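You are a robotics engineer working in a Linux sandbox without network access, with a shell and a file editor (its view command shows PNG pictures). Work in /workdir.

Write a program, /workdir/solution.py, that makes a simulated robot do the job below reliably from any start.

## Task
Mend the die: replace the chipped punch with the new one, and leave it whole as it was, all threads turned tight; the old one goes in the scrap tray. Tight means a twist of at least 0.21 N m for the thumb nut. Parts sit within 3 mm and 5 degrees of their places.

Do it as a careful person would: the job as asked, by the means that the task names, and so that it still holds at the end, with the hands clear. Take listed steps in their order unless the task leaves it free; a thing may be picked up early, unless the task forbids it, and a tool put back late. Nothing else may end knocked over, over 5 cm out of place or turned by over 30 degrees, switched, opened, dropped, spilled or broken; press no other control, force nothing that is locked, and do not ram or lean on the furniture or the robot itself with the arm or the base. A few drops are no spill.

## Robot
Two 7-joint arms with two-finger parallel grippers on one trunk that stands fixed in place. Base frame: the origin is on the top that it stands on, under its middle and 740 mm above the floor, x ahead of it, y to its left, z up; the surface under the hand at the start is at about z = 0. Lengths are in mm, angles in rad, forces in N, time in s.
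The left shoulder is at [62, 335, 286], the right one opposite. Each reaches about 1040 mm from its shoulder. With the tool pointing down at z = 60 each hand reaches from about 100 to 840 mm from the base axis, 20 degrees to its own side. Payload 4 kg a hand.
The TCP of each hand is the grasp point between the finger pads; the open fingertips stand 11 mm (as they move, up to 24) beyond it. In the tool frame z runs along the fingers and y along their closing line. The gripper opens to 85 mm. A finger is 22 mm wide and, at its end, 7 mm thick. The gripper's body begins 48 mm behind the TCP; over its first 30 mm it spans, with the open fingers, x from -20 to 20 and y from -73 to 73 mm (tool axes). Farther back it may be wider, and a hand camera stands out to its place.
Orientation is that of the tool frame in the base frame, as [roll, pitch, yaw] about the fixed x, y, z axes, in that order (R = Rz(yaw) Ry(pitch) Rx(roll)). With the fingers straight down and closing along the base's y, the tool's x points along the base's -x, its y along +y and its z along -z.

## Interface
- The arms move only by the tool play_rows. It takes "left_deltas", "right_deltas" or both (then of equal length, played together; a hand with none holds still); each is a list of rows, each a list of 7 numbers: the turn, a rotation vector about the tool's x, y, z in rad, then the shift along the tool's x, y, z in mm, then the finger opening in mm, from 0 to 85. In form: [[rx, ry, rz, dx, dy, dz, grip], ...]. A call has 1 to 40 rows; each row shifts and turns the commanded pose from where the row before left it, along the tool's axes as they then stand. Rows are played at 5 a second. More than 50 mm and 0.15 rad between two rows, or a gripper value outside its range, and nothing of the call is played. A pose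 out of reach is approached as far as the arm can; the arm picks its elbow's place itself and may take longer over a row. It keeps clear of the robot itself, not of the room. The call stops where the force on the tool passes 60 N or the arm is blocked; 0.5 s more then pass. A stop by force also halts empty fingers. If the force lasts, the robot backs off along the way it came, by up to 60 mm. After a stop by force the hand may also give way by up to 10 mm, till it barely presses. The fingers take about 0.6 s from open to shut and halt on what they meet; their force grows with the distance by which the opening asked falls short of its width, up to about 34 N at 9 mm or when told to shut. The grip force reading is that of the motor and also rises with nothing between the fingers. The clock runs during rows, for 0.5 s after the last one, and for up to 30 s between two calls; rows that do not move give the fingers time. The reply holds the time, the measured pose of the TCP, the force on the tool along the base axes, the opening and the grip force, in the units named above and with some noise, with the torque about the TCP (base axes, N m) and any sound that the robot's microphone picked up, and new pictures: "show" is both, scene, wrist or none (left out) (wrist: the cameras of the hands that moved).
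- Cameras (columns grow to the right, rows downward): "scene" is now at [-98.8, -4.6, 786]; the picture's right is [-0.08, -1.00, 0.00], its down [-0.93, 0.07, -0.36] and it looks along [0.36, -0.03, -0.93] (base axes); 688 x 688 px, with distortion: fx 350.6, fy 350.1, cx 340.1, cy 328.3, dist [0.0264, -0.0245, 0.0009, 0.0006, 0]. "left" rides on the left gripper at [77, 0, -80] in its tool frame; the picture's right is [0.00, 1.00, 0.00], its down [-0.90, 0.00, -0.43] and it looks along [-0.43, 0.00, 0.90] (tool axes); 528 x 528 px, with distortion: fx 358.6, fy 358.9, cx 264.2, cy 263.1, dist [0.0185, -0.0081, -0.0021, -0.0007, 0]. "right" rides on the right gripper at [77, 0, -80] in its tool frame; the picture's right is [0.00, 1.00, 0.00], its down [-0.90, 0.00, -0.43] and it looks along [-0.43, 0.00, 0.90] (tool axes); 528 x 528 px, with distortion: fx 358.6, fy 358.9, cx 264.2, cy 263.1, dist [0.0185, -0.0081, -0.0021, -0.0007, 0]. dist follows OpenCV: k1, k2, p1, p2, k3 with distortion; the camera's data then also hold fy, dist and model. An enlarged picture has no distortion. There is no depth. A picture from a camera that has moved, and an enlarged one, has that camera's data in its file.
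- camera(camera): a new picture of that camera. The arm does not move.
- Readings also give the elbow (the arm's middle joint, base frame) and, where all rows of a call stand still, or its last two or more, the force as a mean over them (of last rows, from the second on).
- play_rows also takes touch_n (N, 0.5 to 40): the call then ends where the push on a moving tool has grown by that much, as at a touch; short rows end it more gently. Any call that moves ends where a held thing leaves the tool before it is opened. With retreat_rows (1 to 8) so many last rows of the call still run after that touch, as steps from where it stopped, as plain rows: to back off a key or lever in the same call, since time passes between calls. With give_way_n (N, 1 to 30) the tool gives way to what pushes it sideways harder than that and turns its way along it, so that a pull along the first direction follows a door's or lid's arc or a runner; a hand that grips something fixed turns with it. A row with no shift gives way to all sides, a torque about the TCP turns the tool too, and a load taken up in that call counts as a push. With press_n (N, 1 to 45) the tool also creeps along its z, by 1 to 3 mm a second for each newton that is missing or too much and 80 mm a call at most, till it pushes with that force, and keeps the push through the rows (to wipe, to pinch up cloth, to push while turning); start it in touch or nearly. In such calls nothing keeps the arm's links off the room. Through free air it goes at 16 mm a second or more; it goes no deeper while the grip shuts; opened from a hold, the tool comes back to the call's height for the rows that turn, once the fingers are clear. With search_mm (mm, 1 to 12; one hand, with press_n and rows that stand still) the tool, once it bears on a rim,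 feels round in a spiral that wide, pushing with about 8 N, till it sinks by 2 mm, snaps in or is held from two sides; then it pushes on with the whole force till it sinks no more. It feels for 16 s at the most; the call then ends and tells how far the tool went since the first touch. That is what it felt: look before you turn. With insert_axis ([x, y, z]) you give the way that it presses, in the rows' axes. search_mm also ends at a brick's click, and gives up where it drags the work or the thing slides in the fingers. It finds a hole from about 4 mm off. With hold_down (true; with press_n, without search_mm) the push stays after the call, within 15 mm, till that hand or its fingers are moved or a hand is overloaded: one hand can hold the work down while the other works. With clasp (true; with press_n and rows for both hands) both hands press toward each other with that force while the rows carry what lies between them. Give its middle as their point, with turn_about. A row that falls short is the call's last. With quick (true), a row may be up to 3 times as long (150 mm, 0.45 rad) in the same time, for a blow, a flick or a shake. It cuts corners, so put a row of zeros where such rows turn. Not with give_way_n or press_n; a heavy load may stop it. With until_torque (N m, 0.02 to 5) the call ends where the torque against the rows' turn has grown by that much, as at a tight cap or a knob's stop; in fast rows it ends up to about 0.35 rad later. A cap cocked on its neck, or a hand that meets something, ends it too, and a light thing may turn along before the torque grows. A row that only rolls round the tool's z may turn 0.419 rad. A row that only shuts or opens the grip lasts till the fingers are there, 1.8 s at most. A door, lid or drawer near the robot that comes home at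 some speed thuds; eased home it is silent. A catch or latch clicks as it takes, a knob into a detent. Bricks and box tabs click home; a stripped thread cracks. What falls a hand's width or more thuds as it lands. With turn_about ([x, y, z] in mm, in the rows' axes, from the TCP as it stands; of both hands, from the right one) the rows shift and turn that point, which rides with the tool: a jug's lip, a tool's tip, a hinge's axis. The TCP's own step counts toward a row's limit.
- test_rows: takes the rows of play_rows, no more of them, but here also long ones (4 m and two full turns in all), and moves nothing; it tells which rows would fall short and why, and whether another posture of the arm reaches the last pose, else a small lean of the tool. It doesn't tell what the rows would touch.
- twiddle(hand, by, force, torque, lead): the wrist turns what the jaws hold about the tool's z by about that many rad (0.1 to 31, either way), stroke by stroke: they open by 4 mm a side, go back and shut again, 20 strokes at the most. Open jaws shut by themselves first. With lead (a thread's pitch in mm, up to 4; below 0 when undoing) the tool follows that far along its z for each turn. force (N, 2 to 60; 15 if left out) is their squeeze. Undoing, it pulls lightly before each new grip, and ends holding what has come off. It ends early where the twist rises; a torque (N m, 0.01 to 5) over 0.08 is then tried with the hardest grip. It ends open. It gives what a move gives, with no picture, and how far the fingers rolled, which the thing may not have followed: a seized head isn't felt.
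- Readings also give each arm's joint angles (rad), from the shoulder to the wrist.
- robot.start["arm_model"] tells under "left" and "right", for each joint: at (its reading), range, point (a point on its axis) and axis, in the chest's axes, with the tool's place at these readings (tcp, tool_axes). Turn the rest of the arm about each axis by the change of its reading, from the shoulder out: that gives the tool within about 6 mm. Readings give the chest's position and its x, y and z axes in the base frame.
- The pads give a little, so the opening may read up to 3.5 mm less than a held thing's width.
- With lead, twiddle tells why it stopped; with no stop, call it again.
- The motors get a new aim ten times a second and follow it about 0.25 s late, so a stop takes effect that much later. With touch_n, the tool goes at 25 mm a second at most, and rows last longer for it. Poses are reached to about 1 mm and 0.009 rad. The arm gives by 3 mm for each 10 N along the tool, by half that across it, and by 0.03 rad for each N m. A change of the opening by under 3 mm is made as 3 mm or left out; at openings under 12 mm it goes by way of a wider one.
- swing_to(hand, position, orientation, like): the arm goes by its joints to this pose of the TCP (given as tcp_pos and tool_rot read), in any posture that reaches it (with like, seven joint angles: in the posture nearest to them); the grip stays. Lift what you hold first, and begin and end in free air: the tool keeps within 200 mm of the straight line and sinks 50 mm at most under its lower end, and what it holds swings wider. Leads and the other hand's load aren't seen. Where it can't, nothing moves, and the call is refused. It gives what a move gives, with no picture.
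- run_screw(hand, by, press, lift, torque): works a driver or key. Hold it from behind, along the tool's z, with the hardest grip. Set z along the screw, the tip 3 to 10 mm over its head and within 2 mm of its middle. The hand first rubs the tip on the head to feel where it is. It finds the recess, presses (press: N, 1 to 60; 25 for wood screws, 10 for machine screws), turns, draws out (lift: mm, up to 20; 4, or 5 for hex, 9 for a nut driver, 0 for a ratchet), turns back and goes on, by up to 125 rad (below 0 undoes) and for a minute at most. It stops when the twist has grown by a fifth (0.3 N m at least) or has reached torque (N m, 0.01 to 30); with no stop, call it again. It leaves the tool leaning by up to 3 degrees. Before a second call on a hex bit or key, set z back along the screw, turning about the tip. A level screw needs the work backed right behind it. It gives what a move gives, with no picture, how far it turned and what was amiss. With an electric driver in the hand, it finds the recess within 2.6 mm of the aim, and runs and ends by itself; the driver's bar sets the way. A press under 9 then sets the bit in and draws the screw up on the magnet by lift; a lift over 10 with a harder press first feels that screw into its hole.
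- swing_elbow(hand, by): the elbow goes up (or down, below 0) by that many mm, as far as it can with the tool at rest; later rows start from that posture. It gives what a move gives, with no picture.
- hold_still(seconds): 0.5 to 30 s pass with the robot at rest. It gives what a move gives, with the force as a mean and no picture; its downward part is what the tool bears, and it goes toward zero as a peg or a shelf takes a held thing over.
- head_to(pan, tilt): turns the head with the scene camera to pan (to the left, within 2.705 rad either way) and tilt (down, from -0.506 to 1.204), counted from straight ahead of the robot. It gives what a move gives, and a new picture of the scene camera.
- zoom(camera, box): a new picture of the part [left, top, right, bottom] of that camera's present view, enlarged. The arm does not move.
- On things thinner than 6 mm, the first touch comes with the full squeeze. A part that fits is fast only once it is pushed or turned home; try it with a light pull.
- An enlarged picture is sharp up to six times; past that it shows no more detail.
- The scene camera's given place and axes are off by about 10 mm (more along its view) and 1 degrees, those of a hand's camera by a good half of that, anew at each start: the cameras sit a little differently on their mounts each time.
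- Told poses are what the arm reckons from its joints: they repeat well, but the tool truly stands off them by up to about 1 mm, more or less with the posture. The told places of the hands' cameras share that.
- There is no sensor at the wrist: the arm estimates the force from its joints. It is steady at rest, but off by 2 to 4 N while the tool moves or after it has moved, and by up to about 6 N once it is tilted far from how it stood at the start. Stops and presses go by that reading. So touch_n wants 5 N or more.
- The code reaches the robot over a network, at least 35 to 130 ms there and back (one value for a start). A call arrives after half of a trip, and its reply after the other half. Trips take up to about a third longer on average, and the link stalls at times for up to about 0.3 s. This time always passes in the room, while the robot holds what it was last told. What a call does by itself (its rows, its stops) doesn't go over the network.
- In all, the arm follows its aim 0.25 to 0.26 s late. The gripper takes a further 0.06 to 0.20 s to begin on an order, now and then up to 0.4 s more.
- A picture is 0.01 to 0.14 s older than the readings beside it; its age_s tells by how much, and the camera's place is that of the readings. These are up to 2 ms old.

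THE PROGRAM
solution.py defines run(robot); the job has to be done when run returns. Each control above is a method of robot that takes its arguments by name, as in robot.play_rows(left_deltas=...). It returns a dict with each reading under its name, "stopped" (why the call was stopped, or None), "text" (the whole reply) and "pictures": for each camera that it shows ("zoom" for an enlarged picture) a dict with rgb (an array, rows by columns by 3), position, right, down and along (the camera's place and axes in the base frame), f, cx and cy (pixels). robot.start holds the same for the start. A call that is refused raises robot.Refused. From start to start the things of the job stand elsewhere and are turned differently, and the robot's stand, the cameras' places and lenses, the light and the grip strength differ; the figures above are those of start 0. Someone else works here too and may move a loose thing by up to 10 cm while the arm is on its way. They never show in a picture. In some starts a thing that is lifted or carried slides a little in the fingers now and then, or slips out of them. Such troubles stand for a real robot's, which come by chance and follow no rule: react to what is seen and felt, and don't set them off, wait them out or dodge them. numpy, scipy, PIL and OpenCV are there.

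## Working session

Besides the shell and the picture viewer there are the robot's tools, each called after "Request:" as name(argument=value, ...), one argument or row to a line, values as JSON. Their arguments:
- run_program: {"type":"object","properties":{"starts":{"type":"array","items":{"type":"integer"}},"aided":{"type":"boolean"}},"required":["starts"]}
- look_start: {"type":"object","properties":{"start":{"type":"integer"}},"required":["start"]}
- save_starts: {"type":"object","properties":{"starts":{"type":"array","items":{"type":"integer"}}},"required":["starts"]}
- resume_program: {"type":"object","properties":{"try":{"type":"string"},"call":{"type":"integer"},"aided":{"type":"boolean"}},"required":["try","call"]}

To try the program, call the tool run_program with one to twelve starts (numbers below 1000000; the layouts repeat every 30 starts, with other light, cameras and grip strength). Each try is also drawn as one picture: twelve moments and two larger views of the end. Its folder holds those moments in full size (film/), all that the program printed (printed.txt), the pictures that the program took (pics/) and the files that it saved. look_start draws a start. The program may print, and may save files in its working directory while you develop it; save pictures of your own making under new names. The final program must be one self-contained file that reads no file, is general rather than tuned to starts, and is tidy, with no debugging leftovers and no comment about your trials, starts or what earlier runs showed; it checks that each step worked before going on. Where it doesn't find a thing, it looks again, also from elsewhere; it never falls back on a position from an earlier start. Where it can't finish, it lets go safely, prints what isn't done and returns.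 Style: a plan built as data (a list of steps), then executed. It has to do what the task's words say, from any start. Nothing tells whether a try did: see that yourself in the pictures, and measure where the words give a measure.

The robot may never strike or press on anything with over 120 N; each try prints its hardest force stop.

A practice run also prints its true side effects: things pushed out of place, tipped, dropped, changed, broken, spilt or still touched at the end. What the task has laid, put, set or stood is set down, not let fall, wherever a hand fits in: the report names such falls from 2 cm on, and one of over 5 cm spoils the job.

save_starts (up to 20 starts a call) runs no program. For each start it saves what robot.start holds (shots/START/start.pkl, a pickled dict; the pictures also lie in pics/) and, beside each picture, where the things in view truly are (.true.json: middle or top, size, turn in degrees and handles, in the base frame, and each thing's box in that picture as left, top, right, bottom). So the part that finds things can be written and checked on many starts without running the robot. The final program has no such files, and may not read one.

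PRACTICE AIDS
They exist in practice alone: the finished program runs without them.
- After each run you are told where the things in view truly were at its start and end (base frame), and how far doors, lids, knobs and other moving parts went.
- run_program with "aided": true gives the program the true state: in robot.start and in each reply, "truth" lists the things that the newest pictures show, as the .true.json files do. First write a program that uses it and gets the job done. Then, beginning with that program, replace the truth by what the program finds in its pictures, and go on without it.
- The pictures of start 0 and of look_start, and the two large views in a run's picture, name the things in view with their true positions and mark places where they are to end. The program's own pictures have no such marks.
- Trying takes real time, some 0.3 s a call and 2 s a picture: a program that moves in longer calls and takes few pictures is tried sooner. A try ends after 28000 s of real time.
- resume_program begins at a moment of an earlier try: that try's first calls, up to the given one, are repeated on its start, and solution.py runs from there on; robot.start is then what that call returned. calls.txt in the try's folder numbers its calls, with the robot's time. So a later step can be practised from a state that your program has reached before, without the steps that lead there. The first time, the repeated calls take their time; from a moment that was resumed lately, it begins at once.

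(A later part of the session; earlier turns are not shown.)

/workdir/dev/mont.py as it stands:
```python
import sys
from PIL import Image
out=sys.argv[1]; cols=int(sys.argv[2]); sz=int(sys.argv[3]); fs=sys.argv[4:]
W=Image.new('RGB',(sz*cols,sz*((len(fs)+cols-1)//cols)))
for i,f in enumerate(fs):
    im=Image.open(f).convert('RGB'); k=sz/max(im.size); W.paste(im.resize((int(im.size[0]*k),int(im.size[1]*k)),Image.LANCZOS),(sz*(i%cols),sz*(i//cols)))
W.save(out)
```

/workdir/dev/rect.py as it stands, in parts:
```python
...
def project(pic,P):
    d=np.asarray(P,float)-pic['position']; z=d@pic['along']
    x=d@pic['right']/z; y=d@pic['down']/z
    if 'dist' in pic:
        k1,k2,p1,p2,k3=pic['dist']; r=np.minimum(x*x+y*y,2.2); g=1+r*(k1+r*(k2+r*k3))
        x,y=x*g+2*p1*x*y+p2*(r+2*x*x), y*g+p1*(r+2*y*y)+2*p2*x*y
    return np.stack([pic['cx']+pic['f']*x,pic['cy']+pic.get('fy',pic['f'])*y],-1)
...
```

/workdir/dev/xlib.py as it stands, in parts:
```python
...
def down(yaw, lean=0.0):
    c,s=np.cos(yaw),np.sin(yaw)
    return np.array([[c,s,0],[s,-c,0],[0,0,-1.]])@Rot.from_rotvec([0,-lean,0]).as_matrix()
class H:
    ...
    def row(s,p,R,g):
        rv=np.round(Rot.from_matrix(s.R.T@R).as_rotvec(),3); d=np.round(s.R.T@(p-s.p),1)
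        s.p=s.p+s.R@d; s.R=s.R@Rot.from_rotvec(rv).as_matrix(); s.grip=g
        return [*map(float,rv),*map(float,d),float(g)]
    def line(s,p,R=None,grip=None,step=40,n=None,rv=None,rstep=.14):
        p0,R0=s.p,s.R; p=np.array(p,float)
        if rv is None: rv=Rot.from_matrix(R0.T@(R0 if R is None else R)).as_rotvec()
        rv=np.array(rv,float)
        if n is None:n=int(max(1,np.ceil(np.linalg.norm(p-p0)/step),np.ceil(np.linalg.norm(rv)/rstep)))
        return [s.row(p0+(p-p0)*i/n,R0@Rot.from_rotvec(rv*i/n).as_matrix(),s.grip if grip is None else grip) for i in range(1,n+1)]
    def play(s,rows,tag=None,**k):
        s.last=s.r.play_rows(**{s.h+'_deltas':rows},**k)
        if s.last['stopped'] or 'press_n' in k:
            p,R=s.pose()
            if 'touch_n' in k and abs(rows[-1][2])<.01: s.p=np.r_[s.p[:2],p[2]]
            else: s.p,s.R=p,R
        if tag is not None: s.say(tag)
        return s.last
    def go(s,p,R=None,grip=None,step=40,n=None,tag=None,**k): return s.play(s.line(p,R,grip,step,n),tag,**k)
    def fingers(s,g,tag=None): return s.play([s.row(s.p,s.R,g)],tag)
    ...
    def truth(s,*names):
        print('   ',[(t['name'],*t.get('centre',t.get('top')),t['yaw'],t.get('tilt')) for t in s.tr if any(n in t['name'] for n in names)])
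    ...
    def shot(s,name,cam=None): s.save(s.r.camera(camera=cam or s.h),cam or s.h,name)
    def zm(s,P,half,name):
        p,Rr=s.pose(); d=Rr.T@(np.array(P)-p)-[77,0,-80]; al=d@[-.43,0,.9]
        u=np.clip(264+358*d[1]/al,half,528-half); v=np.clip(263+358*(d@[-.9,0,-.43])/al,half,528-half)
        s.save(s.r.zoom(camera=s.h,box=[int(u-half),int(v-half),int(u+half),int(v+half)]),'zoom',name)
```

```bash
cd /workdir/runs; ls -d 009*; cat 009*/printed.txt | head -30
```

```text
ls: cannot access '009*': No such file or directory
cat: '009*/printed.txt': No such file or directory
```

Request:
resume_program(
  try="runs/008_start30",
  call=67,
  aided=true,
)

```text
start 30: the program ran to its end; ended at 292 s after 65 calls; force stops 0; side effects: sd worn is still touched; picture: runs/009_start30/film.png
truly, at the start (base frame, mm): die base middle [202.0, 14.0, 57.0], turned -140.0 degrees; punch plate middle [202.0, 14.0, 65.0], turned -140.0 degrees; punch middle [230.0, -116.0, 22.0], turned 126.0 degrees; backing plate middle [202.0, 14.0, 79.0], turned -140.0 degrees; shank plate middle [202.0, 14.0, 106.0], turned -140.0 degrees; thumb nut middle [242.0, 47.0, 105.0], turned -140.0 degrees; thumb nut middle [162.0, -19.0, 105.0], turned -140.0 degrees; scrap tray top [123.0, -172.0, 4.0], turned -17.0 degrees; leaflet middle [510.0, -52.0, 133.0], turned -104.0 degrees
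truly, at the end (base frame, mm): die base middle [202.0, 13.0, 57.0], turned -140.0 degrees; die spring middle [162.0, -20.0, 40.0], turned -140.0 degrees; punch plate middle [202.0, 13.0, 65.0], turned -140.0 degrees; pilot pin middle [219.0, 27.0, 62.0], turned -140.0 degrees; pilot pin middle [185.0, -1.0, 62.0], turned -140.0 degrees; punch middle [230.0, -116.0, 22.0], turned 126.0 degrees; backing plate middle [155.0, 146.0, 9.0], turned -140.0 degrees; shank plate middle [301.0, 190.0, 18.0], turned -140.0 degrees; thumb nut middle [329.0, -200.0, 8.0], turned -139.0 degrees; thumb nut middle [330.0, -131.0, 8.0], turned -155.0 degrees; chipped punch middle [200.0, -80.0, 151.0], turned -139.0 degrees; scrap tray top [123.0, -172.0, 4.0], turned -17.0 degrees; scrap tray middle [123.0, -172.0, 13.0], turned -17.0 degrees; leaflet middle [510.0, -52.0, 133.0], turned -104.0 degrees
61, 0.522, 1.274, 1.957, -0.567, 1.089, -1.511]
Q 243.6 [0.391, 0.539, -1.126, 1.902, 0.559, 1.058, 2.089]
shank down t247.9 p 202.7 13.7 112 F 0.9 -1.8 -0.5 Tz 0.05 g 60.0 0.0  
shut t249.1 p 202.5 13.9 111.8 F 0 -0.2 0 Tz 0.05 g 44.0 43.5  
lift t250.7 p 203.2 13.4 148.8 F 0.6 -0.7 -4.6 Tz 0.08 g 44.0 44.0  
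still t251.8 p 203.2 13.6 148.6 F 0.9 -0.7 -4.6 Tz 0.06 g 44.0 43.7  
    [('die base', 202.0, 13.0, 57.0, -140.0, 0), ('shank plate', 203.0, 13.0, 143.0, -140.0, 0)]
set t257.1 p 301.8 190.4 23.7 F 0.3 -0.6 -4 Tz 0.04 g 44.0 43.8 stopped in row 3 (right hand): the force on the tool changed by as much as  
    [('shank plate', 301.0, 190.0, 18.0, -140.0, 0)]
back down t266.9 p 202.2 13.2 95 F 0.5 0.2 0.2 Tz 0.17 g 57.6 0.0  
shut t268 p 202.1 13.4 95.1 F -0.9 -1 0.3 Tz 0.15 g 44.0 43.9  
lift t270 p 202.5 13.8 150.4 F 1.6 -1.1 -2.4 Tz 0.05 g 44.0 43.5  
still t271.1 p 202.3 13.9 150 F 1.6 -1.1 -2.4 Tz 0.05 g 44.0 44.3  
    [('die base', 202.0, 13.0, 57.0, -140.0, 0), ('backing plate', 202.0, 13.0, 134.0, -140.0, 0)]
set t275.8 p 151.9 150.4 25.4 F 0.8 -1.4 -1.5 Tz 0.11 g 44.0 44.4 stopped in row 3 (right hand): the force on the tool changed by as much as  
    [('backing plate', 155.0, 146.0, 9.0, -140.0, 0)]
    [('punch plate', 202.0, 13.0, 65.0, -140.0, 0), ('pilot pin', 219.0, 27.0, 62.0, -140.0, 0), ('pilot pin', 185.0, -1.0, 62.0, -140.0, 0), ('punch', 230.0, -116.0, 22.0, 126.0, 0), ('chipped punch', 202.0, 13.0, 62.0, -140.0, 0)]
[{'name': 'punch plate', 'centre': [202.0, 13.0, 65.0], 'size': [136.0, 44.0, 10.0], 'yaw': -140.0, 'tilt': 0, 'foot_top_z': [60.0, 70.0]}, {'name': 'pilot pin', 'centre': [219.0, 27.0, 62.0], 'size': [14.0, 14.0, 44.0], 'yaw': -140.0, 'tilt': 0, 'foot_top_z': [40.0, 84.0]}, {'name': 'pilot pin', 'centre': [185.0, -1.0, 62.0], 'size': [14.0, 14.0, 44.0], 'yaw': -140.0, 'tilt': 0, 'foot_top_z': [40.0, 84.0]}, {'name': 'punch', 'centre': [230.0, -116.0, 22.0], 'size': [14.0, 14.0, 44.0], 'yaw': 126.0, 'tilt': 0, 'foot_top_z': [0.0, 44.0]}, {'name': 'chipped punch', 'centre': [202.0, 13.0, 62.0], 'size': [14.0, 14.0, 44.0], 'yaw': -140.0,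 'tilt': 0, 'foot_top_z': [40.0, 84.0]}]
punch down t285.8 p 202.5 13.7 95.9 F 0.2 -0.7 1.4 Tz 0.1 g 29.6 0.0  
shut t287.2 p 202.5 13.6 95.9 F 0.5 -0.7 1.7 Tz 0.09 g 14.0 43.9  
lift t288.8 p 203.4 14.1 134.9 F 0 -2 -0.9 Tz 0.03 g 14.0 42.9  
    [('punch plate', 202.0, 13.0, 65.0, -140.0, 0), ('punch', 230.0, -116.0, 22.0, 126.0, 0), ('chipped punch', 202.0, 13.0, 151.0, -139.0, 1)]
```

```bash
cd /workdir/runs; ls -d 009*; cat 009*/printed.txt | head -14
```

```text
009_start30
Q 227.9 [0.305, 0.901, -1.592, 1.897, 0.925, 1.388, 1.686]
Q 231.1 [0.913, 0.314, -0.335, 1.916, 0.129, 0.93, 2.527]
elbow t231.1 p 202.3 13.7 190.1 F 1.5 -0.4 0.1 Tz 0.1 g 60.0 0.1  
Q 234.3 [1.166, 0.293, -0.012, 1.925, 0.005, 0.925, 1.052]
Q 236.7 [1.415, 0.295, 0.305, 1.932, -0.11, 0.93, -0.421]
Q 238.8 [2.061, 0.522, 1.274, 1.957, -0.567, 1.089, -1.511]
Q 243.6 [0.391, 0.539, -1.126, 1.902, 0.559, 1.058, 2.089]
shank down t247.9 p 202.7 13.7 112 F 0.9 -1.8 -0.5 Tz 0.05 g 60.0 0.0  
shut t249.1 p 202.5 13.9 111.8 F 0 -0.2 0 Tz 0.05 g 44.0 43.5  
lift t250.7 p 203.2 13.4 148.8 F 0.6 -0.7 -4.6 Tz 0.08 g 44.0 44.0  
still t251.8 p 203.2 13.6 148.6 F 0.9 -0.7 -4.6 Tz 0.06 g 44.0 43.7  
    [('die base', 202.0, 13.0, 57.0, -140.0, 0), ('shank plate', 203.0, 13.0, 143.0, -140.0, 0)]
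set t257.1 p 301.8 190.4 23.7 F 0.3 -0.6 -4 Tz 0.04 g 44.0 43.8 stopped in row 3 (right hand): the force on the tool changed by as much as  
    [('shank plate', 301.0, 190.0, 18.0, -140.0, 0)]
```

```bash
cd /workdir/runs/009_start30; python3 ../../dev/mont.py /workdir/m.png 4 450 shank_hovz.png shank_lift.png back_hovz.png back_lift.png back_park.png shank_parkhigh.png ppz.png pplow.png old_lift.png old_high.png hole.png sc2z.png
```

```text
(no output)
```

View /workdir/m.png

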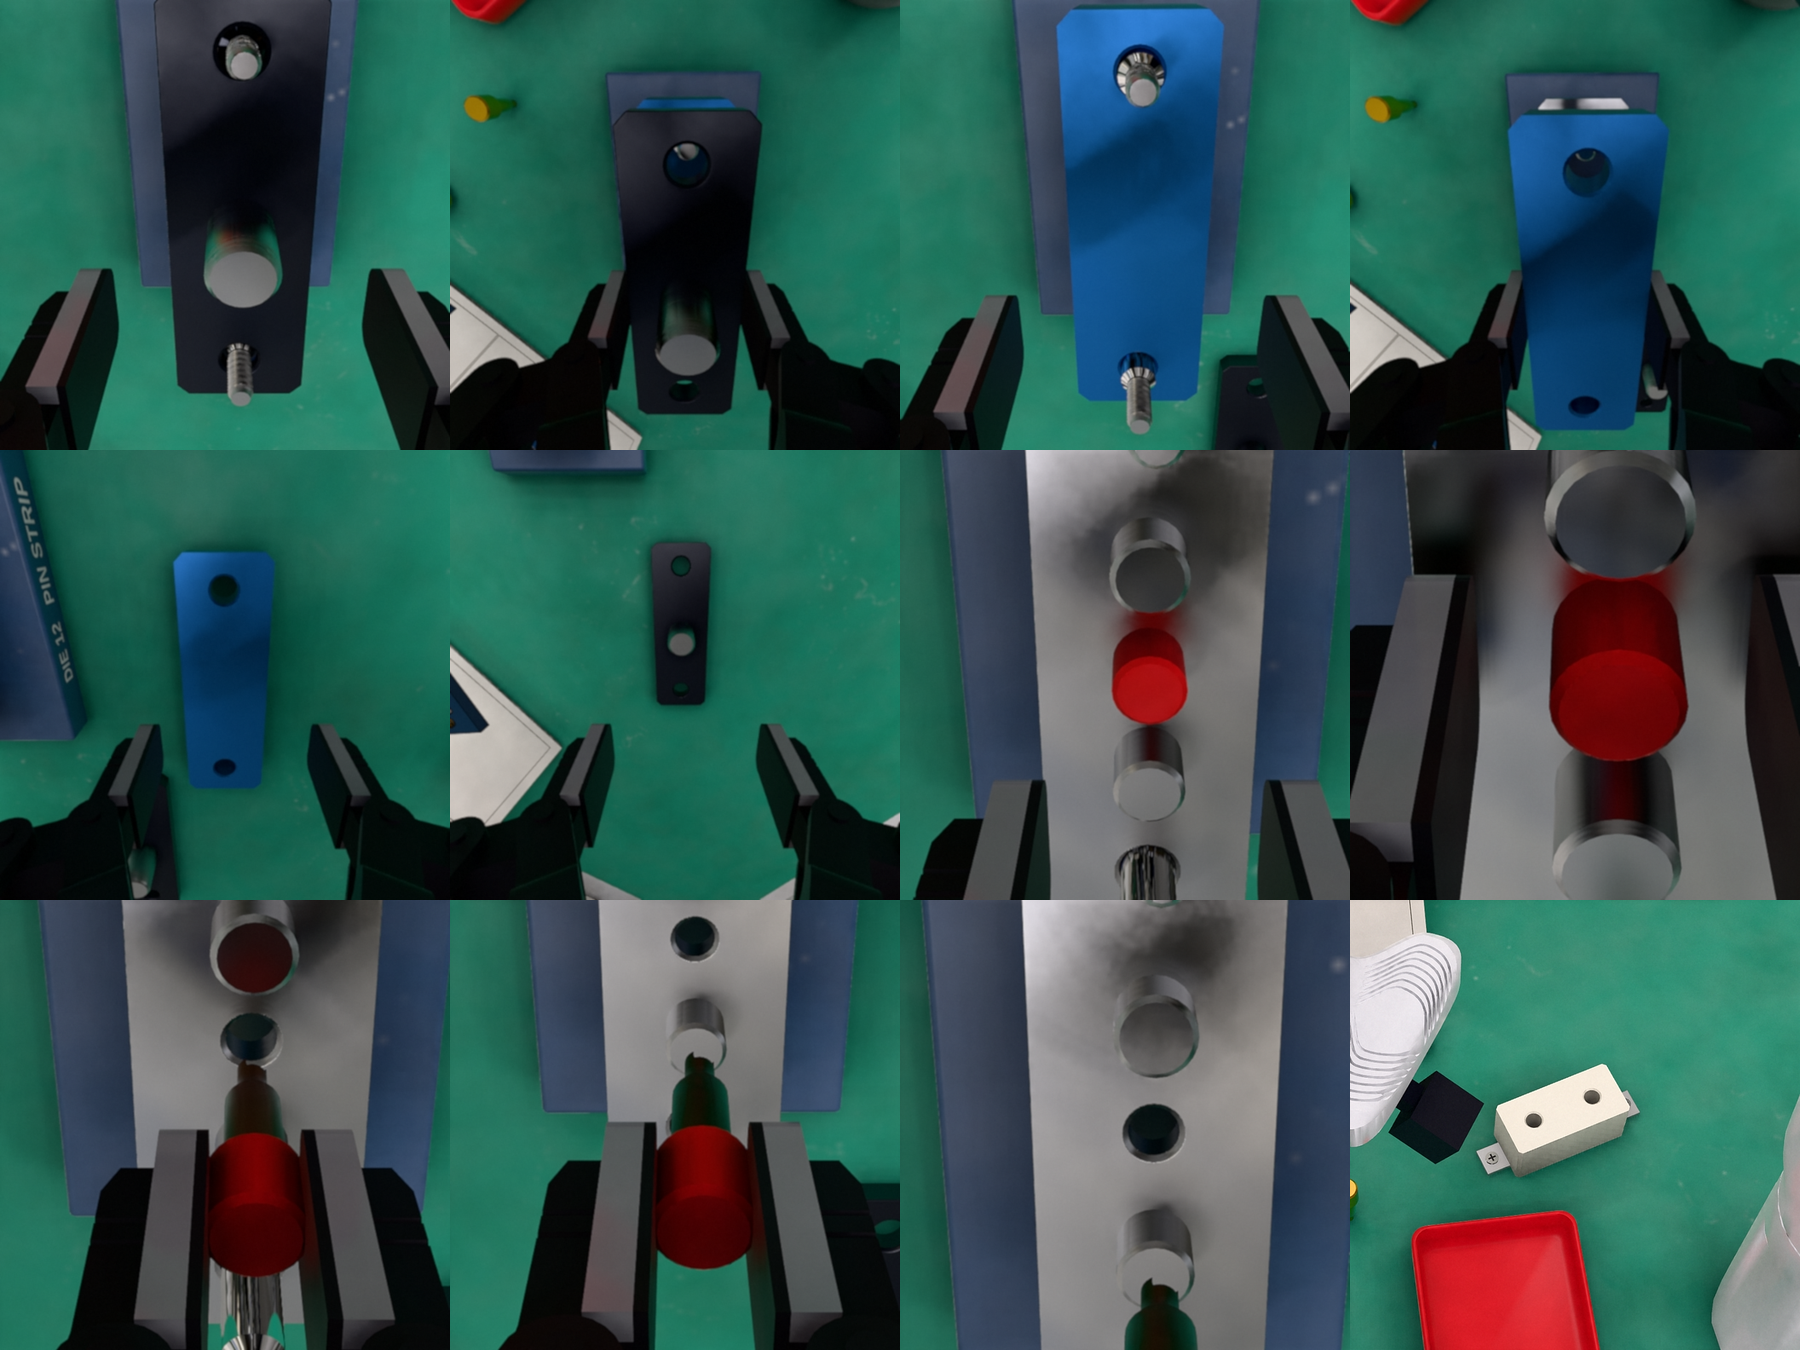

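```bash
cd /workdir; cat > dev/e7.py <<'E'
def run(robot):
    x=H(robot,'right'); L=H(robot,'left')
    x.p=np.array([330,-200,170.]); x.R=down(np.radians(-140))
    Y=np.radians(-140); R=down(Y); C=np.array([201.8,13.3,0.]); ax=np.array([np.cos(Y),np.sin(Y),0]); ay=np.cross(Z,ax)
    L.go([330,480,330],down(np.pi))
    x.go(C+Z*190,R,grip=60)
    x.last=robot.swing_elbow(hand='right',by=300)
    P1=np.array([300,190,0.]);P2=np.array([150,150,0.])
    for name,P,zg,zb in (('shank',P1,111.7,88),('back',P2,95.2,70)):
        x.go(C+Z*150,R,grip=58)
        x.go(C+Z*zg,R,n=5,touch_n=8); x.fingers(30)
        x.go(C+Z*(zg+125-zb),R,step=10)
        x.go(P+Z*(zg+125-zb),R,step=30); x.go(P+Z*(zg-zb+8),R,step=30); x.shot(name+'_low'); x.truth(name);x.go(P+Z*(zg-zb-4),R,n=3,touch_n=6,tag='set');x.shot(name+'_set');x.truth(name)
        x.fingers(58); x.shot(name+'_open');x.truth(name); x.go(P+Z*80,R); x.shot(name+'_park');x.truth(name)
        t=[t for t in x.tr if name in t['name']][0]; P[:2]=t['centre'][:2]
        x.go(P+Z*170,R);x.go(C+Z*170,R)
    x.go(C+Z*150,R,grip=26); x.go(C+Z*96,R,n=6,touch_n=8); x.fingers(0); x.go(C+Z*135,R,step=8); x.go(C+Z*185,R)
    S=np.array([300,-70,0.])
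    x.go(S+Z*185);x.go(S+Z*62);x.go(S+Z*50,n=4,touch_n=5,tag='stand old'); x.fingers(30); x.go(S+Z*100); x.shot('old_stand'); x.truth('chipped');x.go(S+Z*140)
    N=np.array([230,-116,0.]); x.go(N+Z*140); x.go(N+Z*95); x.shot('new_hov'); x.zm(N+Z*30,70,'new_hovz');x.truth('punch'); x.go(N+Z*56,n=5,touch_n=6); x.zm(N+Z*40,70,'new_low'); x.fingers(0,'shut')
    x.go(N+Z*185); x.zm(N+Z*150,80,'new_held'); x.truth('punch'); x.go(C+Z*185); x.go(C+Z*135); x.zm(C+Z*95,90,'new_over')
    def tries(name,ztop,zend,offs):
        for o in offs:
            p=C+o[0]*ax+o[1]*ay
            x.go(p+Z*ztop,R,step=15); x.go(p+Z*(zend-3),R,step=4,touch_n=8,tag='%s %s'%(name,o)); x.shot('%s_%g_%g'%(name,*o)); x.truth(name,'die b')
    tries('punch',132,96,[(0,2.5),(1.5,0),(0,0)])
    x.fingers(26); x.go(C+Z*150); x.zm(C+Z*80,90,'new_in'); x.truth('punch')
    for name,P,zg,zb in (('back',P2,95.2,70),('shank',P1,111.7,88)):
        x.go(C+Z*170,R,grip=58); x.go(P+Z*170); x.go(P+Z*60); x.go(P+Z*(zg-zb),n=5,touch_n=8); x.fingers(30,'shut')
        x.go(P+Z*(zg+130-zb),step=30); x.go(C+Z*(zg+130-zb),step=30); x.shot(name+'_over');x.truth(name)
        tries(name,zg+120-zb,zg,[(0,2.5),(1.5,0),(0,0)])
        x.fingers(58); x.go(C+Z*160); x.shot(name+'_in'); x.truth(name)
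    x.go(C+Z*170,grip=44)
    for k,(sg,P) in enumerate(((1,[330,-131,0.]),(-1,[329,-200,0.]))):
        P=np.array(P); N=C+sg*52*ax
        x.go(P+Z*170,R); x.go(P+Z*60); x.zm(P+Z*15,70,'nut%d_hov'%k); x.go(P+Z*25.3,n=4,touch_n=8); x.fingers(20,'shut'); x.go(P+Z*160); x.go(N+Z*160); x.zm(N+Z*130,90,'nut%d_over'%k); x.truth('nut')
        x.play(x.line(x.p,rv=[0,0,-(2.8-x.last['right_joint angles'][6])],rstep=.2)); print(x.last['right_joint angles'])
        x.go(N+Z*145); x.go(N+Z*125,step=3,touch_n=6,tag='nut on'); x.zm(N+Z*120,70,'nut%d_on'%k); x.truth('nut')
        S=6.0
        for i in range(11):
            x.play(x.line(x.p-Z*S*1.25/2/np.pi,rv=[0,0,S],rstep=.2,grip=20),'fwd%d'%i,until_torque=0.3); st=x.last['stopped']
            x.zm(N+Z*115,70,'nut%d_s%d'%(k,i)); x.truth('nut','die b'); 
            if st: break
            x.play([x.row(x.p,x.R,38)]+x.line(x.p,rv=[0,0,-S],rstep=.2)+[x.row(x.p,x.R,38)]+[x.row(x.p,x.R,20)])
        print(x.last['text'][-420:])
        for tq in (0.3,0.4,0.6,0.9):
            x.play([x.row(x.p,x.R,40)]+x.line(x.p,rv=[0,0,-.5],rstep=.2)+[x.row(x.p,x.R,40)]+[x.row(x.p,x.R,0)],'regrip'); y0=x.last['right_tool_rot'][2]
            x.play(x.line(x.p,rv=[0,0,.6],rstep=.03),'tight%g'%tq,until_torque=tq); print('turned',x.last['right_tool_rot'][2]-y0, x.last['text'].split('head pan')[1][22:])
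            x.shot('t%d'%k); x.truth('nut','die b')
            if k==0 and tq>0.35: break
        x.fingers(44); x.go(N+Z*170); x.play(x.line(x.p,rv=[0,0,x.last['right_joint angles'][6]-1.5],rstep=.2))
E
cat dev/xlib.py dev/e7.py > solution.py
```

```text
(no output)
```

Request:
resume_program(
  try="runs/008_start30",
  call=67,
  aided=true,
)

```text
start 30: the program ran to its end; ended at 639 s after 201 calls; force stops 0; side effects: none; picture: runs/010_start30/film.png
truly, at the start (base frame, mm): die base middle [202.0, 14.0, 57.0], turned -140.0 degrees; punch plate middle [202.0, 14.0, 65.0], turned -140.0 degrees; punch middle [230.0, -116.0, 22.0], turned 126.0 degrees; backing plate middle [202.0, 14.0, 79.0], turned -140.0 degrees; shank plate middle [202.0, 14.0, 106.0], turned -140.0 degrees; thumb nut middle [242.0, 47.0, 105.0], turned -140.0 degrees; thumb nut middle [162.0, -19.0, 105.0], turned -140.0 degrees; scrap tray top [123.0, -172.0, 4.0], turned -17.0 degrees; leaflet middle [510.0, -52.0, 133.0], turned -104.0 degrees
truly, at the end (base frame, mm): die base middle [202.0, 13.0, 57.0], turned -140.0 degrees; die spring middle [242.0, 47.0, 40.0], turned -140.0 degrees; punch plate middle [202.0, 13.0, 65.0], turned -140.0 degrees; backing plate middle [202.0, 13.0, 79.0], turned -140.0 degrees; shank plate middle [202.0, 13.0, 106.0], turned -140.0 degrees; thumb nut middle [242.0, 47.0, 105.0], turned -128.0 degrees; thumb nut middle [162.0, -20.0, 105.0], turned -125.0 degrees; chipped punch middle [300.0, -71.0, 22.0], turned -140.0 degrees; scrap tray top [123.0, -172.0, 4.0], turned -17.0 degrees; leaflet middle [510.0, -52.0, 133.0], turned -104.0 degrees; scrap tray middle [123.0, -172.0, 13.0], turned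 -17.0 degrees
.1 123.6 F 2.2 -4.3 0.4 Tz 0.07 g 29.1 37.3  
    [('die base', 202.0, 13.0, 57.0, -140.0, 0), ('thumb nut', 242.0, 47.0, 106.0, -7.0, 0), ('thumb nut', 162.0, -20.0, 105.0, -125.0, 0)]
fwd6 t606.5 p 240.6 47.9 123.3 F 0.8 -0.9 -1.9 Tz -0.27 g 28.8 34.4 stopped in row 12 (right hand): the torque grew by the amount asked; the co 
    [('die base', 202.0, 13.0, 57.0, -140.0, 0), ('thumb nut', 242.0, 47.0, 105.0, -113.0, 0), ('thumb nut', 162.0, -20.0, 105.0, -125.0, 0)]
: 34.4
right_joint angles: [0.702, 0.579, -0.611, 1.855, 0.431, 0.845, 0.946]
right_elbow: [238.2, -188.0, 640.0]
right joints allow a turn about the tool's z of: [5.236, -2.793]
chest position: [-0.0, 0.0, 285.8]
chest axes: [[1.0, 0.0, 0.0], [0.0, 1.0, 0.0], [0.0, 0.0, 1.0]]
head pan, tilt: [-0.41, 1.147]
stopped in row 12 (right hand): the torque grew by the amount asked; the commanded pose is now the measured one
regrip t609.1 p 240 47.4 123.8 F -0.6 -3.4 0.4 Tz -0.09 g 29.1 44.4  
tight0.3 t610.2 p 240.1 47.5 123.7 F 0.3 -2.9 -0.1 Tz -0.24 g 28.8 43.8 stopped in row 3 (right hand): the torque grew by the amount asked; the com 
turned -0.040000000000000036 
stopped in row 3 (right hand): the torque grew by the amount asked; the commanded pose is now the measured one
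    [('die base', 202.0, 13.0, 57.0, -140.0, 0), ('thumb nut', 242.0, 47.0, 105.0, -116.0, 0), ('thumb nut', 162.0, -20.0, 105.0, -125.0, 0)]
regrip t613 p 240.8 46.8 124.2 F 1.2 -1.5 0.5 Tz 0.03 g 29.1 43.6  
tight0.4 t616.2 p 240.4 46.9 124.1 F 1 -0.6 -0.1 Tz -0.02 g 29.1 43.9 stopped in row 7 (right hand): the torque grew by the amount asked; the com 
turned -0.16199999999999992 
stopped in row 7 (right hand): the torque grew by the amount asked; the commanded pose is now the measured one
    [('die base', 202.0, 13.0, 57.0, -140.0, 0), ('thumb nut', 242.0, 47.0, 105.0, -124.0, 0), ('thumb nut', 162.0, -20.0, 105.0, -125.0, 0)]
regrip t619.1 p 241.2 46.8 123.8 F 0.9 -1.4 -0.6 Tz 0.15 g 29.1 43.9  
tight0.6 t626.4 p 240.3 46.9 123.7 F 0.1 0.8 -0.1 Tz 0.36 g 29.6 43.6  
turned -0.5899999999999999 
    [('die base', 202.0, 13.0, 57.0, -140.0, 0), ('thumb nut', 242.0, 47.0, 105.0, -127.0, 0), ('thumb nut', 162.0, -20.0, 105.0, -125.0, 0)]
regrip t630.4 p 241 46.7 125.2 F 2.5 -2.4 2.7 Tz 0.06 g 29.6 44.3  
tight0.9 t635.8 p 240.2 47 124.3 F 0.2 -1.4 1.3 Tz 0.42 g 29.6 43.6  
turned 5.691 
    [('die base', 202.0, 13.0, 57.0, -140.0, 0), ('thumb nut', 242.0, 47.0, 105.0, -128.0, 0), ('thumb nut', 162.0, -20.0, 105.0, -125.0, 0)]
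```

```bash
cd /workdir/runs; ls -d 01*; cat 010*/printed.txt | sed "s/\.0,/,/g; s/'//g; s/, / /g; s/thumb //g; s/stopped in row/STOP/; s/(right hand): the force on the tool changed by as much as//" | cut -c1-170 | head -95
```

```text
010_start30
    [(shank plate 302 189 25 -140 0)]
set t241.6 p 302.4 189.9 22.5 F 0.3 -1.4 -1.9 Tz -0.04 g 44.0 43.8 STOP 3   
    [(shank plate 302 189 18 -140 0)]
    [(shank plate 302 189 18 -140 0)]
    [(shank plate 302 189 18 -140 0)]
    [(backing plate 152 149 16 -140 0)]
set t258.2 p 152 150.5 25.9 F 1.1 -0.5 -2.2 Tz 0.08 g 44.0 43.6 STOP 3   
    [(backing plate 152 150 9 -140 0)]
    [(backing plate 152 150 9 -140 0)]
    [(backing plate 152 150 9 -140 0)]
stand old t275.6 p 300.6 -70 55.9 F -0.2 -1.7 2 Tz 0.12 g 14.0 43.9 STOP 4   
    [(chipped punch 300 -71 22 -140 1)]
    [(punch plate 202 13 65 -140 0) (punch 230 -116 22 126 0) (chipped punch 300 -71 22 -140 0)]
shut t285.3 p 230.4 -116.2 56.2 F 1.7 -0.7 0.8 Tz 0.0 g 14.0 43.5  
    [(punch plate 202 13 65 -140 0) (punch 231 -116 152 125 1) (chipped punch 300 -71 22 -140 0)]
punch (0 2.5) t293.2 p 202.7 12.8 96.7 F -1 -1.4 1.5 Tz -0.07 g 14.0 44.2 STOP 10  
    [(die base 202 13 57 -140 0) (punch plate 203 13 65 -140 0) (punch 202 13 62 124 3) (chipped punch 300 -71 22 -140 0)]
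punch (1.5 0) t297.4 p 201.8 12.9 96.4 F 1 -1.1 2 Tz 0.02 g 14.0 43.6 STOP 10  
    [(die base 202 13 57 -140 0) (punch plate 202 13 65 -140 0) (punch 202 13 62 123 2) (chipped punch 300 -71 22 -140 0)]
punch (0 0) t301.7 p 202.4 13.8 96.2 F 0.3 -0.6 1.8 Tz 0.01 g 14.0 44.0 STOP 10  
    [(die base 202 13 57 -140 0) (punch plate 203 13 65 -140 0) (punch 203 13 62 123 1) (chipped punch 300 -71 22 -140 0)]
    [(punch plate 203 13 65 -140 0) (punch 203 13 62 123 0) (chipped punch 300 -71 22 -140 0)]
shut t311.6 p 154.1 150.3 25 F 0.3 -1.8 0.5 Tz 0.02 g 44.0 43.8  
    [(backing plate 201 12 140 -140 0)]
back (0 2.5) t318.2 p 204.4 13.2 120.2 F -0.3 1.7 -0.7 Tz -0.19 g 44.0 43.8 STOP 9   
    [(die base 202 13 57 -140 0) (backing plate 203 11 104 -140 1)]
back (1.5 0) t322 p 203 13.9 118.7 F 0.7 -0.4 -0.6 Tz 0.07 g 44.0 43.0 STOP 9   
    [(die base 202 13 57 -140 0) (backing plate 202 12 103 -140 0)]
back (0 0) t326.9 p 203.3 14.1 94.7 F 1.2 0.3 -2.2 Tz 0.01 g 44.0 43.7 STOP 14  
    [(die base 202 13 57 -140 0) (backing plate 202 13 79 -140 0)]
    [(backing plate 202 13 79 -140 0)]
shut t336.3 p 303.8 188.3 23.3 F -1.2 -1.1 2.3 Tz -0.02 g 44.0 43.4  
    [(shank plate 202 13 149 -140 0)]
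shank (0 2.5) t343.3 p 203.8 12.6 117.7 F 0.5 0.4 -3.4 Tz 0.0 g 44.0 43.7 STOP 9   
    [(die base 202 13 57 -140 0) (shank plate 203 12 113 -140 0)]
shank (1.5 0) t347.1 p 202.7 13.6 111.3 F 1.4 2.9 -5 Tz 0.09 g 44.0 43.7 STOP 9   
    [(die base 202 13 57 -140 0) (shank plate 202 13 106 -140 0)]
shank (0 0) t351.4 p 203 14.1 111.1 F -0.5 -0.1 -3.4 Tz -0.02 g 44.0 43.4 STOP 9   
    [(die base 202 13 57 -140 0) (shank plate 202 13 106 -140 0)]
    [(shank plate 202 13 106 -140 0)]
shut t361.5 p 329.9 -131.7 25.6 F 0.8 -1.5 0.6 Tz 0.08 g 28.8 38.0  
    [(nut 329 -200 8 -139 0) (nut 164 -19 142 -155 0)]
[0.604 0.372 -0.82 2.082 0.365 0.834 2.73]
nut on t368.3 p 162.6 -20.2 139.2 F -0.2 -0.9 -0.2 Tz 0.15 g 28.8 37.3 STOP 4   
    [(nut 329 -200 8 -139 0) (nut 163 -19 121 -124 1)]
fwd0 t375.1 p 162.6 -20 139 F -0.2 -3.4 1.2 Tz 0.09 g 28.8 37.5  
    [(die base 202 13 57 -140 0) (nut 329 -200 8 -139 0) (nut 163 -19 121 -108 1)]
fwd1 t390.9 p 162.3 -18.8 137.7 F -2.7 1.1 0.9 Tz 0.02 g 29.6 36.5  
    [(die base 202 13 57 -140 0) (nut 329 -200 8 -139 0) (nut 162 -20 112 -100 0)]
fwd2 t406.8 p 162.3 -19.8 136.1 F -1.8 0.1 0 Tz 0.0 g 29.1 37.4  
    [(die base 202 13 57 -140 0) (nut 329 -200 8 -139 0) (nut 162 -20 111 -79 0)]
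fwd3 t425.1 p 162.5 -19.6 135 F -2 -1 0.7 Tz 0.03 g 30.0 37.7  
    [(die base 202 13 57 -140 0) (nut 329 -200 8 -139 0) (nut 162 -20 109 -63 0)]
fwd4 t440 p 162.4 -19.3 133.7 F -1.9 -0.9 -0.7 Tz -0.03 g 28.8 36.7  
    [(die base 202 13 57 -140 0) (nut 329 -200 8 -139 0) (nut 162 -20 108 -48 0)]
fwd5 t454.7 p 162.3 -19.4 131.9 F -1.9 -0.7 0.5 Tz -0.15 g 30.0 38.5  
    [(die base 202 13 57 -140 0) (nut 329 -200 8 -139 0) (nut 162 -20 107 -32 0)]
fwd6 t469.5 p 162.4 -19.1 131 F -2.3 -0.1 0.4 Tz 0.08 g 29.1 36.7  
    [(die base 202 13 57 -140 0) (nut 329 -200 8 -139 0) (nut 162 -20 106 -17 0)]
fwd7 t481.2 p 162.1 -19.6 130.5 F -0.8 0.4 0.3 Tz -0.17 g 28.8 35.1 STOP 12 (right hand): the torque grew by the amount asked; the co 
    [(die base 202 13 57 -140 0) (nut 329 -200 8 -139 0) (nut 162 -20 105 -120 0)]
ce: 35.1
right_joint angles: [1.033 0.337 -0.271 2.138 0.14 0.691 0.96]
right_elbow: [135.1 -215.1 682.9]
right joints allow a turn about the tools z of: [5.061 -3.316]
chest position: [-0 0 285.8]
chest axes: [[1 0 0.0] [0 1 0.0] [0 0 1.0]]
head pan tilt: [-0.41 1.147]
STOP 12 (right hand): the torque grew by the amount asked; the commanded pose is now the measured one
regrip t484 p 162.1 -20 130.6 F -1.7 -1.4 0.6 Tz 0.01 g 29.1 43.8  
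tight0.3 t485.1 p 162.2 -20 130.6 F 0.4 0.1 0.3 Tz -0.23 g 29.1 43.4 STOP 3 (right hand): the torque grew by the amount asked; the com 
turned -0.029999999999999805 
STOP 3 (right hand): the torque grew by the amount asked; the commanded pose is now the measured one
    [(die base 202 13 57 -140 0) (nut 329 -200 8 -139 0) (nut 162 -20 105 -122 0)]
regrip t487.8 p 162.3 -20 130.8 F 1.2 0.2 -0.7 Tz 0.01 g 29.1 43.4  
tight0.4 t489 p 162.4 -20 130.7 F -0.1 -0.6 0.4 Tz -0.13 g 29.1 42.9 STOP 3 (right hand): the torque grew by the amount asked; the com 
turned -0.05500000000000016 
STOP 3 (right hand): the torque grew by the amount asked; the commanded pose is now the measured one
    [(die base 202 13 57 -140 0) (nut 329 -200 8 -139 0) (nut 162 -20 105 -125 0)]
shut t498.3 p 329.2 -198.8 25.2 F 0.3 -1.3 2.2 Tz 0.03 g 30.0 37.3  
    [(nut 241 47 142 -139 0) (nut 162 -20 105 -125 0)]
[0.405 0.75 -1.178 1.798 0.764 1.141 2.677]
nut on t506.1 p 241.9 47 130.5 F 0.5 0 1 Tz 0.09 g 30.0 37.8 STOP 7   
    [(nut 242 46 113 -100 0) (nut 162 -20 105 -125 0)]
fwd0 t512.9 p 241.7 46.6 129.1 F 3.3 -2.5 -0.1 Tz 0.02 g 30.0 37.5  
    [(die base 202 13 57 -140 0) (nut 242 46 112 -84 0) (nut 162 -20 105 -125 0)]
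fwd1 t531.6 p 241.7 47.1 127.7 F 3.6 -2 0.4 Tz 0.11 g 29.1 36.5  
    [(die base 202 13 57 -140 0) (nut 242 46 111 -68 0) (nut 162 -20 105 -125 0)]
fwd2 t548.7 p 241.7 47 127.1 F 3.2 -1.9 -0.3 Tz 0.01 g 30.0 38.6  
    [(die base 202 13 57 -140 0) (nut 242 46 109 -52 0) (nut 162 -20 105 -125 0)]
fwd3 t564.6 p 241.7 46.7 126.2 F 1.8 -2.7 0.1 Tz 0.09 g 29.1 37.1  
    [(die base 202 13 57 -140 0) (nut 242 47 108 -37 0) (nut 162 -20 105 -125 0)]
fwd4 t580.3 p 241.5 47.2 124.7 F 1.8 -1.8 -1 Tz 0.13 g 30.0 36.6  
    [(die base 202 13 57 -140 0) (nut 242 47 107 -21 0) (nut 162 -20 105 -125 0)]
fwd5 t595.1 p 241.7 47.1 123.6 F 2.2 -4.3 0.4 Tz 0.07 g 29.1 37.3  
```

```bash
cd /workdir; cat > dev/col.py <<'E'
import pickle, json, numpy as np, cv2, sys
sys.path.insert(0,'dev')
from rect import project
from collections import defaultdict
S=defaultdict(list)
for s in range(30):
    st=pickle.load(open(f'shots/{s}/start.pkl','rb'))
    for cam in ('scene','left','right'):
        pic=st['pictures'][cam]; hsv=cv2.cvtColor(cv2.GaussianBlur(pic['rgb'],(0,0),0.8).astype(np.float32)/255,cv2.COLOR_RGB2HSV)
        m=(hsv[...,0]>135)&(hsv[...,0]<185)&(hsv[...,1]>.4)&(hsv[...,2]>.25)
        if m.mean()>.1: S['mat_'+('scene' if cam=='scene' else 'hand')].append(np.median(hsv[m],0))
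        if cam!='scene': continue
        T=json.load(open(f'shots/{s}/pics/000_scene.true.json'))['things']
        def box(n): return [np.array(t['box'],float) for t in T if t['name']==n and 'box' in t]
        def at(u): return hsv[int(round(u[1])),int(round(u[0]))]
        nuts=[t for t in T if t['name']=='thumb nut']
        off=np.mean([(np.array(t['box'][:2])+t['box'][2:])/2-project(pic,t['centre']) for t in nuts],0)
        d=[t for t in T if t['name']=='die base'][0]; y=np.radians(d['yaw']); ax=np.array([np.cos(y),np.sin(y),0]); ay=np.array([-ax[1],ax[0],0]); C=np.array([*d['centre'][:2],0])
        P=lambda a,b,z:project(pic,C+a*ax+b*ay+[0,0,z])+off
        for sg in(1,-1):
            S['nut'].append(at(P(52*sg,9,113))); S['plate'].append(at(P(26*sg,0,98)))
        sg=np.sign((pic['position']-C)@ay)
        for a in(-50,0,50): S['base'].append(at(P(a,40*sg,20)))
        for t in T:
            if t['name']=='scrap tray' and 'top' in t: S['tray'].append(at(project(pic,t['top'])+off))
            if t['name']=='leaflet':
                y=np.radians(t['yaw']); ax=np.array([np.cos(y),np.sin(y),0]); ay=np.array([-ax[1],ax[0],0])
                S['paper'].append(at(project(pic,np.array([*t['centre'][:2],0])+ax*150-ay*40+[0,0,110])+off))
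            if t['name']=='punch' and t['tilt']<5:
                u=np.round(project(pic,[*t['centre'][:2],44])+off).astype(int); w=hsv[u[1]-4:u[1]+5,u[0]-4:u[0]+5].reshape(-1,3); S['punch'].append(w[np.argmin(w[:,0])])
        S['mast'].append(at(project(pic,[55,0,108])+off))
np.set_printoptions(precision=2,suppress=True,linewidth=200)
for k,v in S.items():
    v=np.array(v); 
    if k=='tray': v[:,0]=(v[:,0]+180)%360-180
    print(k.ljust(10),len(v),*[np.percentile(v[:,i],[0,10,50,90,100]) for i in range(3)])
E
python3 dev/col.py; python3 - <<'E'
import pickle,numpy as np,cv2
ims=[]
for s,c in((14,(278,413)),):
    im=pickle.load(open(f'/workdir/shots/{s}/start.pkl','rb'))['pictures']['scene']['rgb']
    ims.append(cv2.resize(im[c[1]-70:c[1]+70,c[0]-40:c[0]+200],None,fx=4,fy=4,interpolation=cv2.INTER_CUBIC))
cv2.imwrite('/workdir/m.png',np.hstack(ims)[...,::-1])
E
cd runs/010_start30; python3 ../../dev/mont.py /workdir/m2.png 4 400 new_hovz.png new_held.png new_over.png new_in.png nut0_hov.png nut0_over.png nut0_on.png nut1_s3.png
```

```text
mat_scene  30 [142.22 152.09 157.48 163.39 168.49] [0.63 0.66 0.69 0.74 0.81] [0.28 0.36 0.4  0.47 0.5 ]
nut        60 [37.22 41.1  43.01 46.63 50.68] [0.43 0.59 0.8  0.88 0.9 ] [0.46 0.54 0.72 0.92 0.98]
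plate      60 [  0.    0.  218.  276.4 315. ] [0.02 0.03 0.11 0.25 0.4 ] [0.1  0.12 0.24 0.35 0.42]
base       90 [201.18 209.11 213.33 221.61 240.  ] [0.1  0.2  0.34 0.52 0.66] [0.21 0.25 0.31 0.39 0.46]
punch      28 [43.15 44.05 48.33 52.35 53.27] [0.36 0.59 0.78 0.86 0.91] [0.37 0.47 0.71 0.86 0.98]
tray       30 [-5.37 -3.6  -1.36  1.61  6.  ] [0.61 0.75 0.87 0.93 0.94] [0.58 0.67 0.74 0.85 0.87]
paper      22 [ 15.    23.4   36.26  74.86 205.71] [0.04 0.05 0.11 0.17 0.22] [0.62 0.66 0.73 0.81 0.85]
mast       30 [216.92 219.78 232.75 245.66 260.  ] [0.1  0.12 0.21 0.36 0.47] [0.2  0.23 0.32 0.41 0.51]
mat_hand   53 [137.14 148.03 157.5  164.67 168.  ] [0.54 0.64 0.71 0.77 0.81] [0.27 0.3  0.4  0.48 0.55]
```

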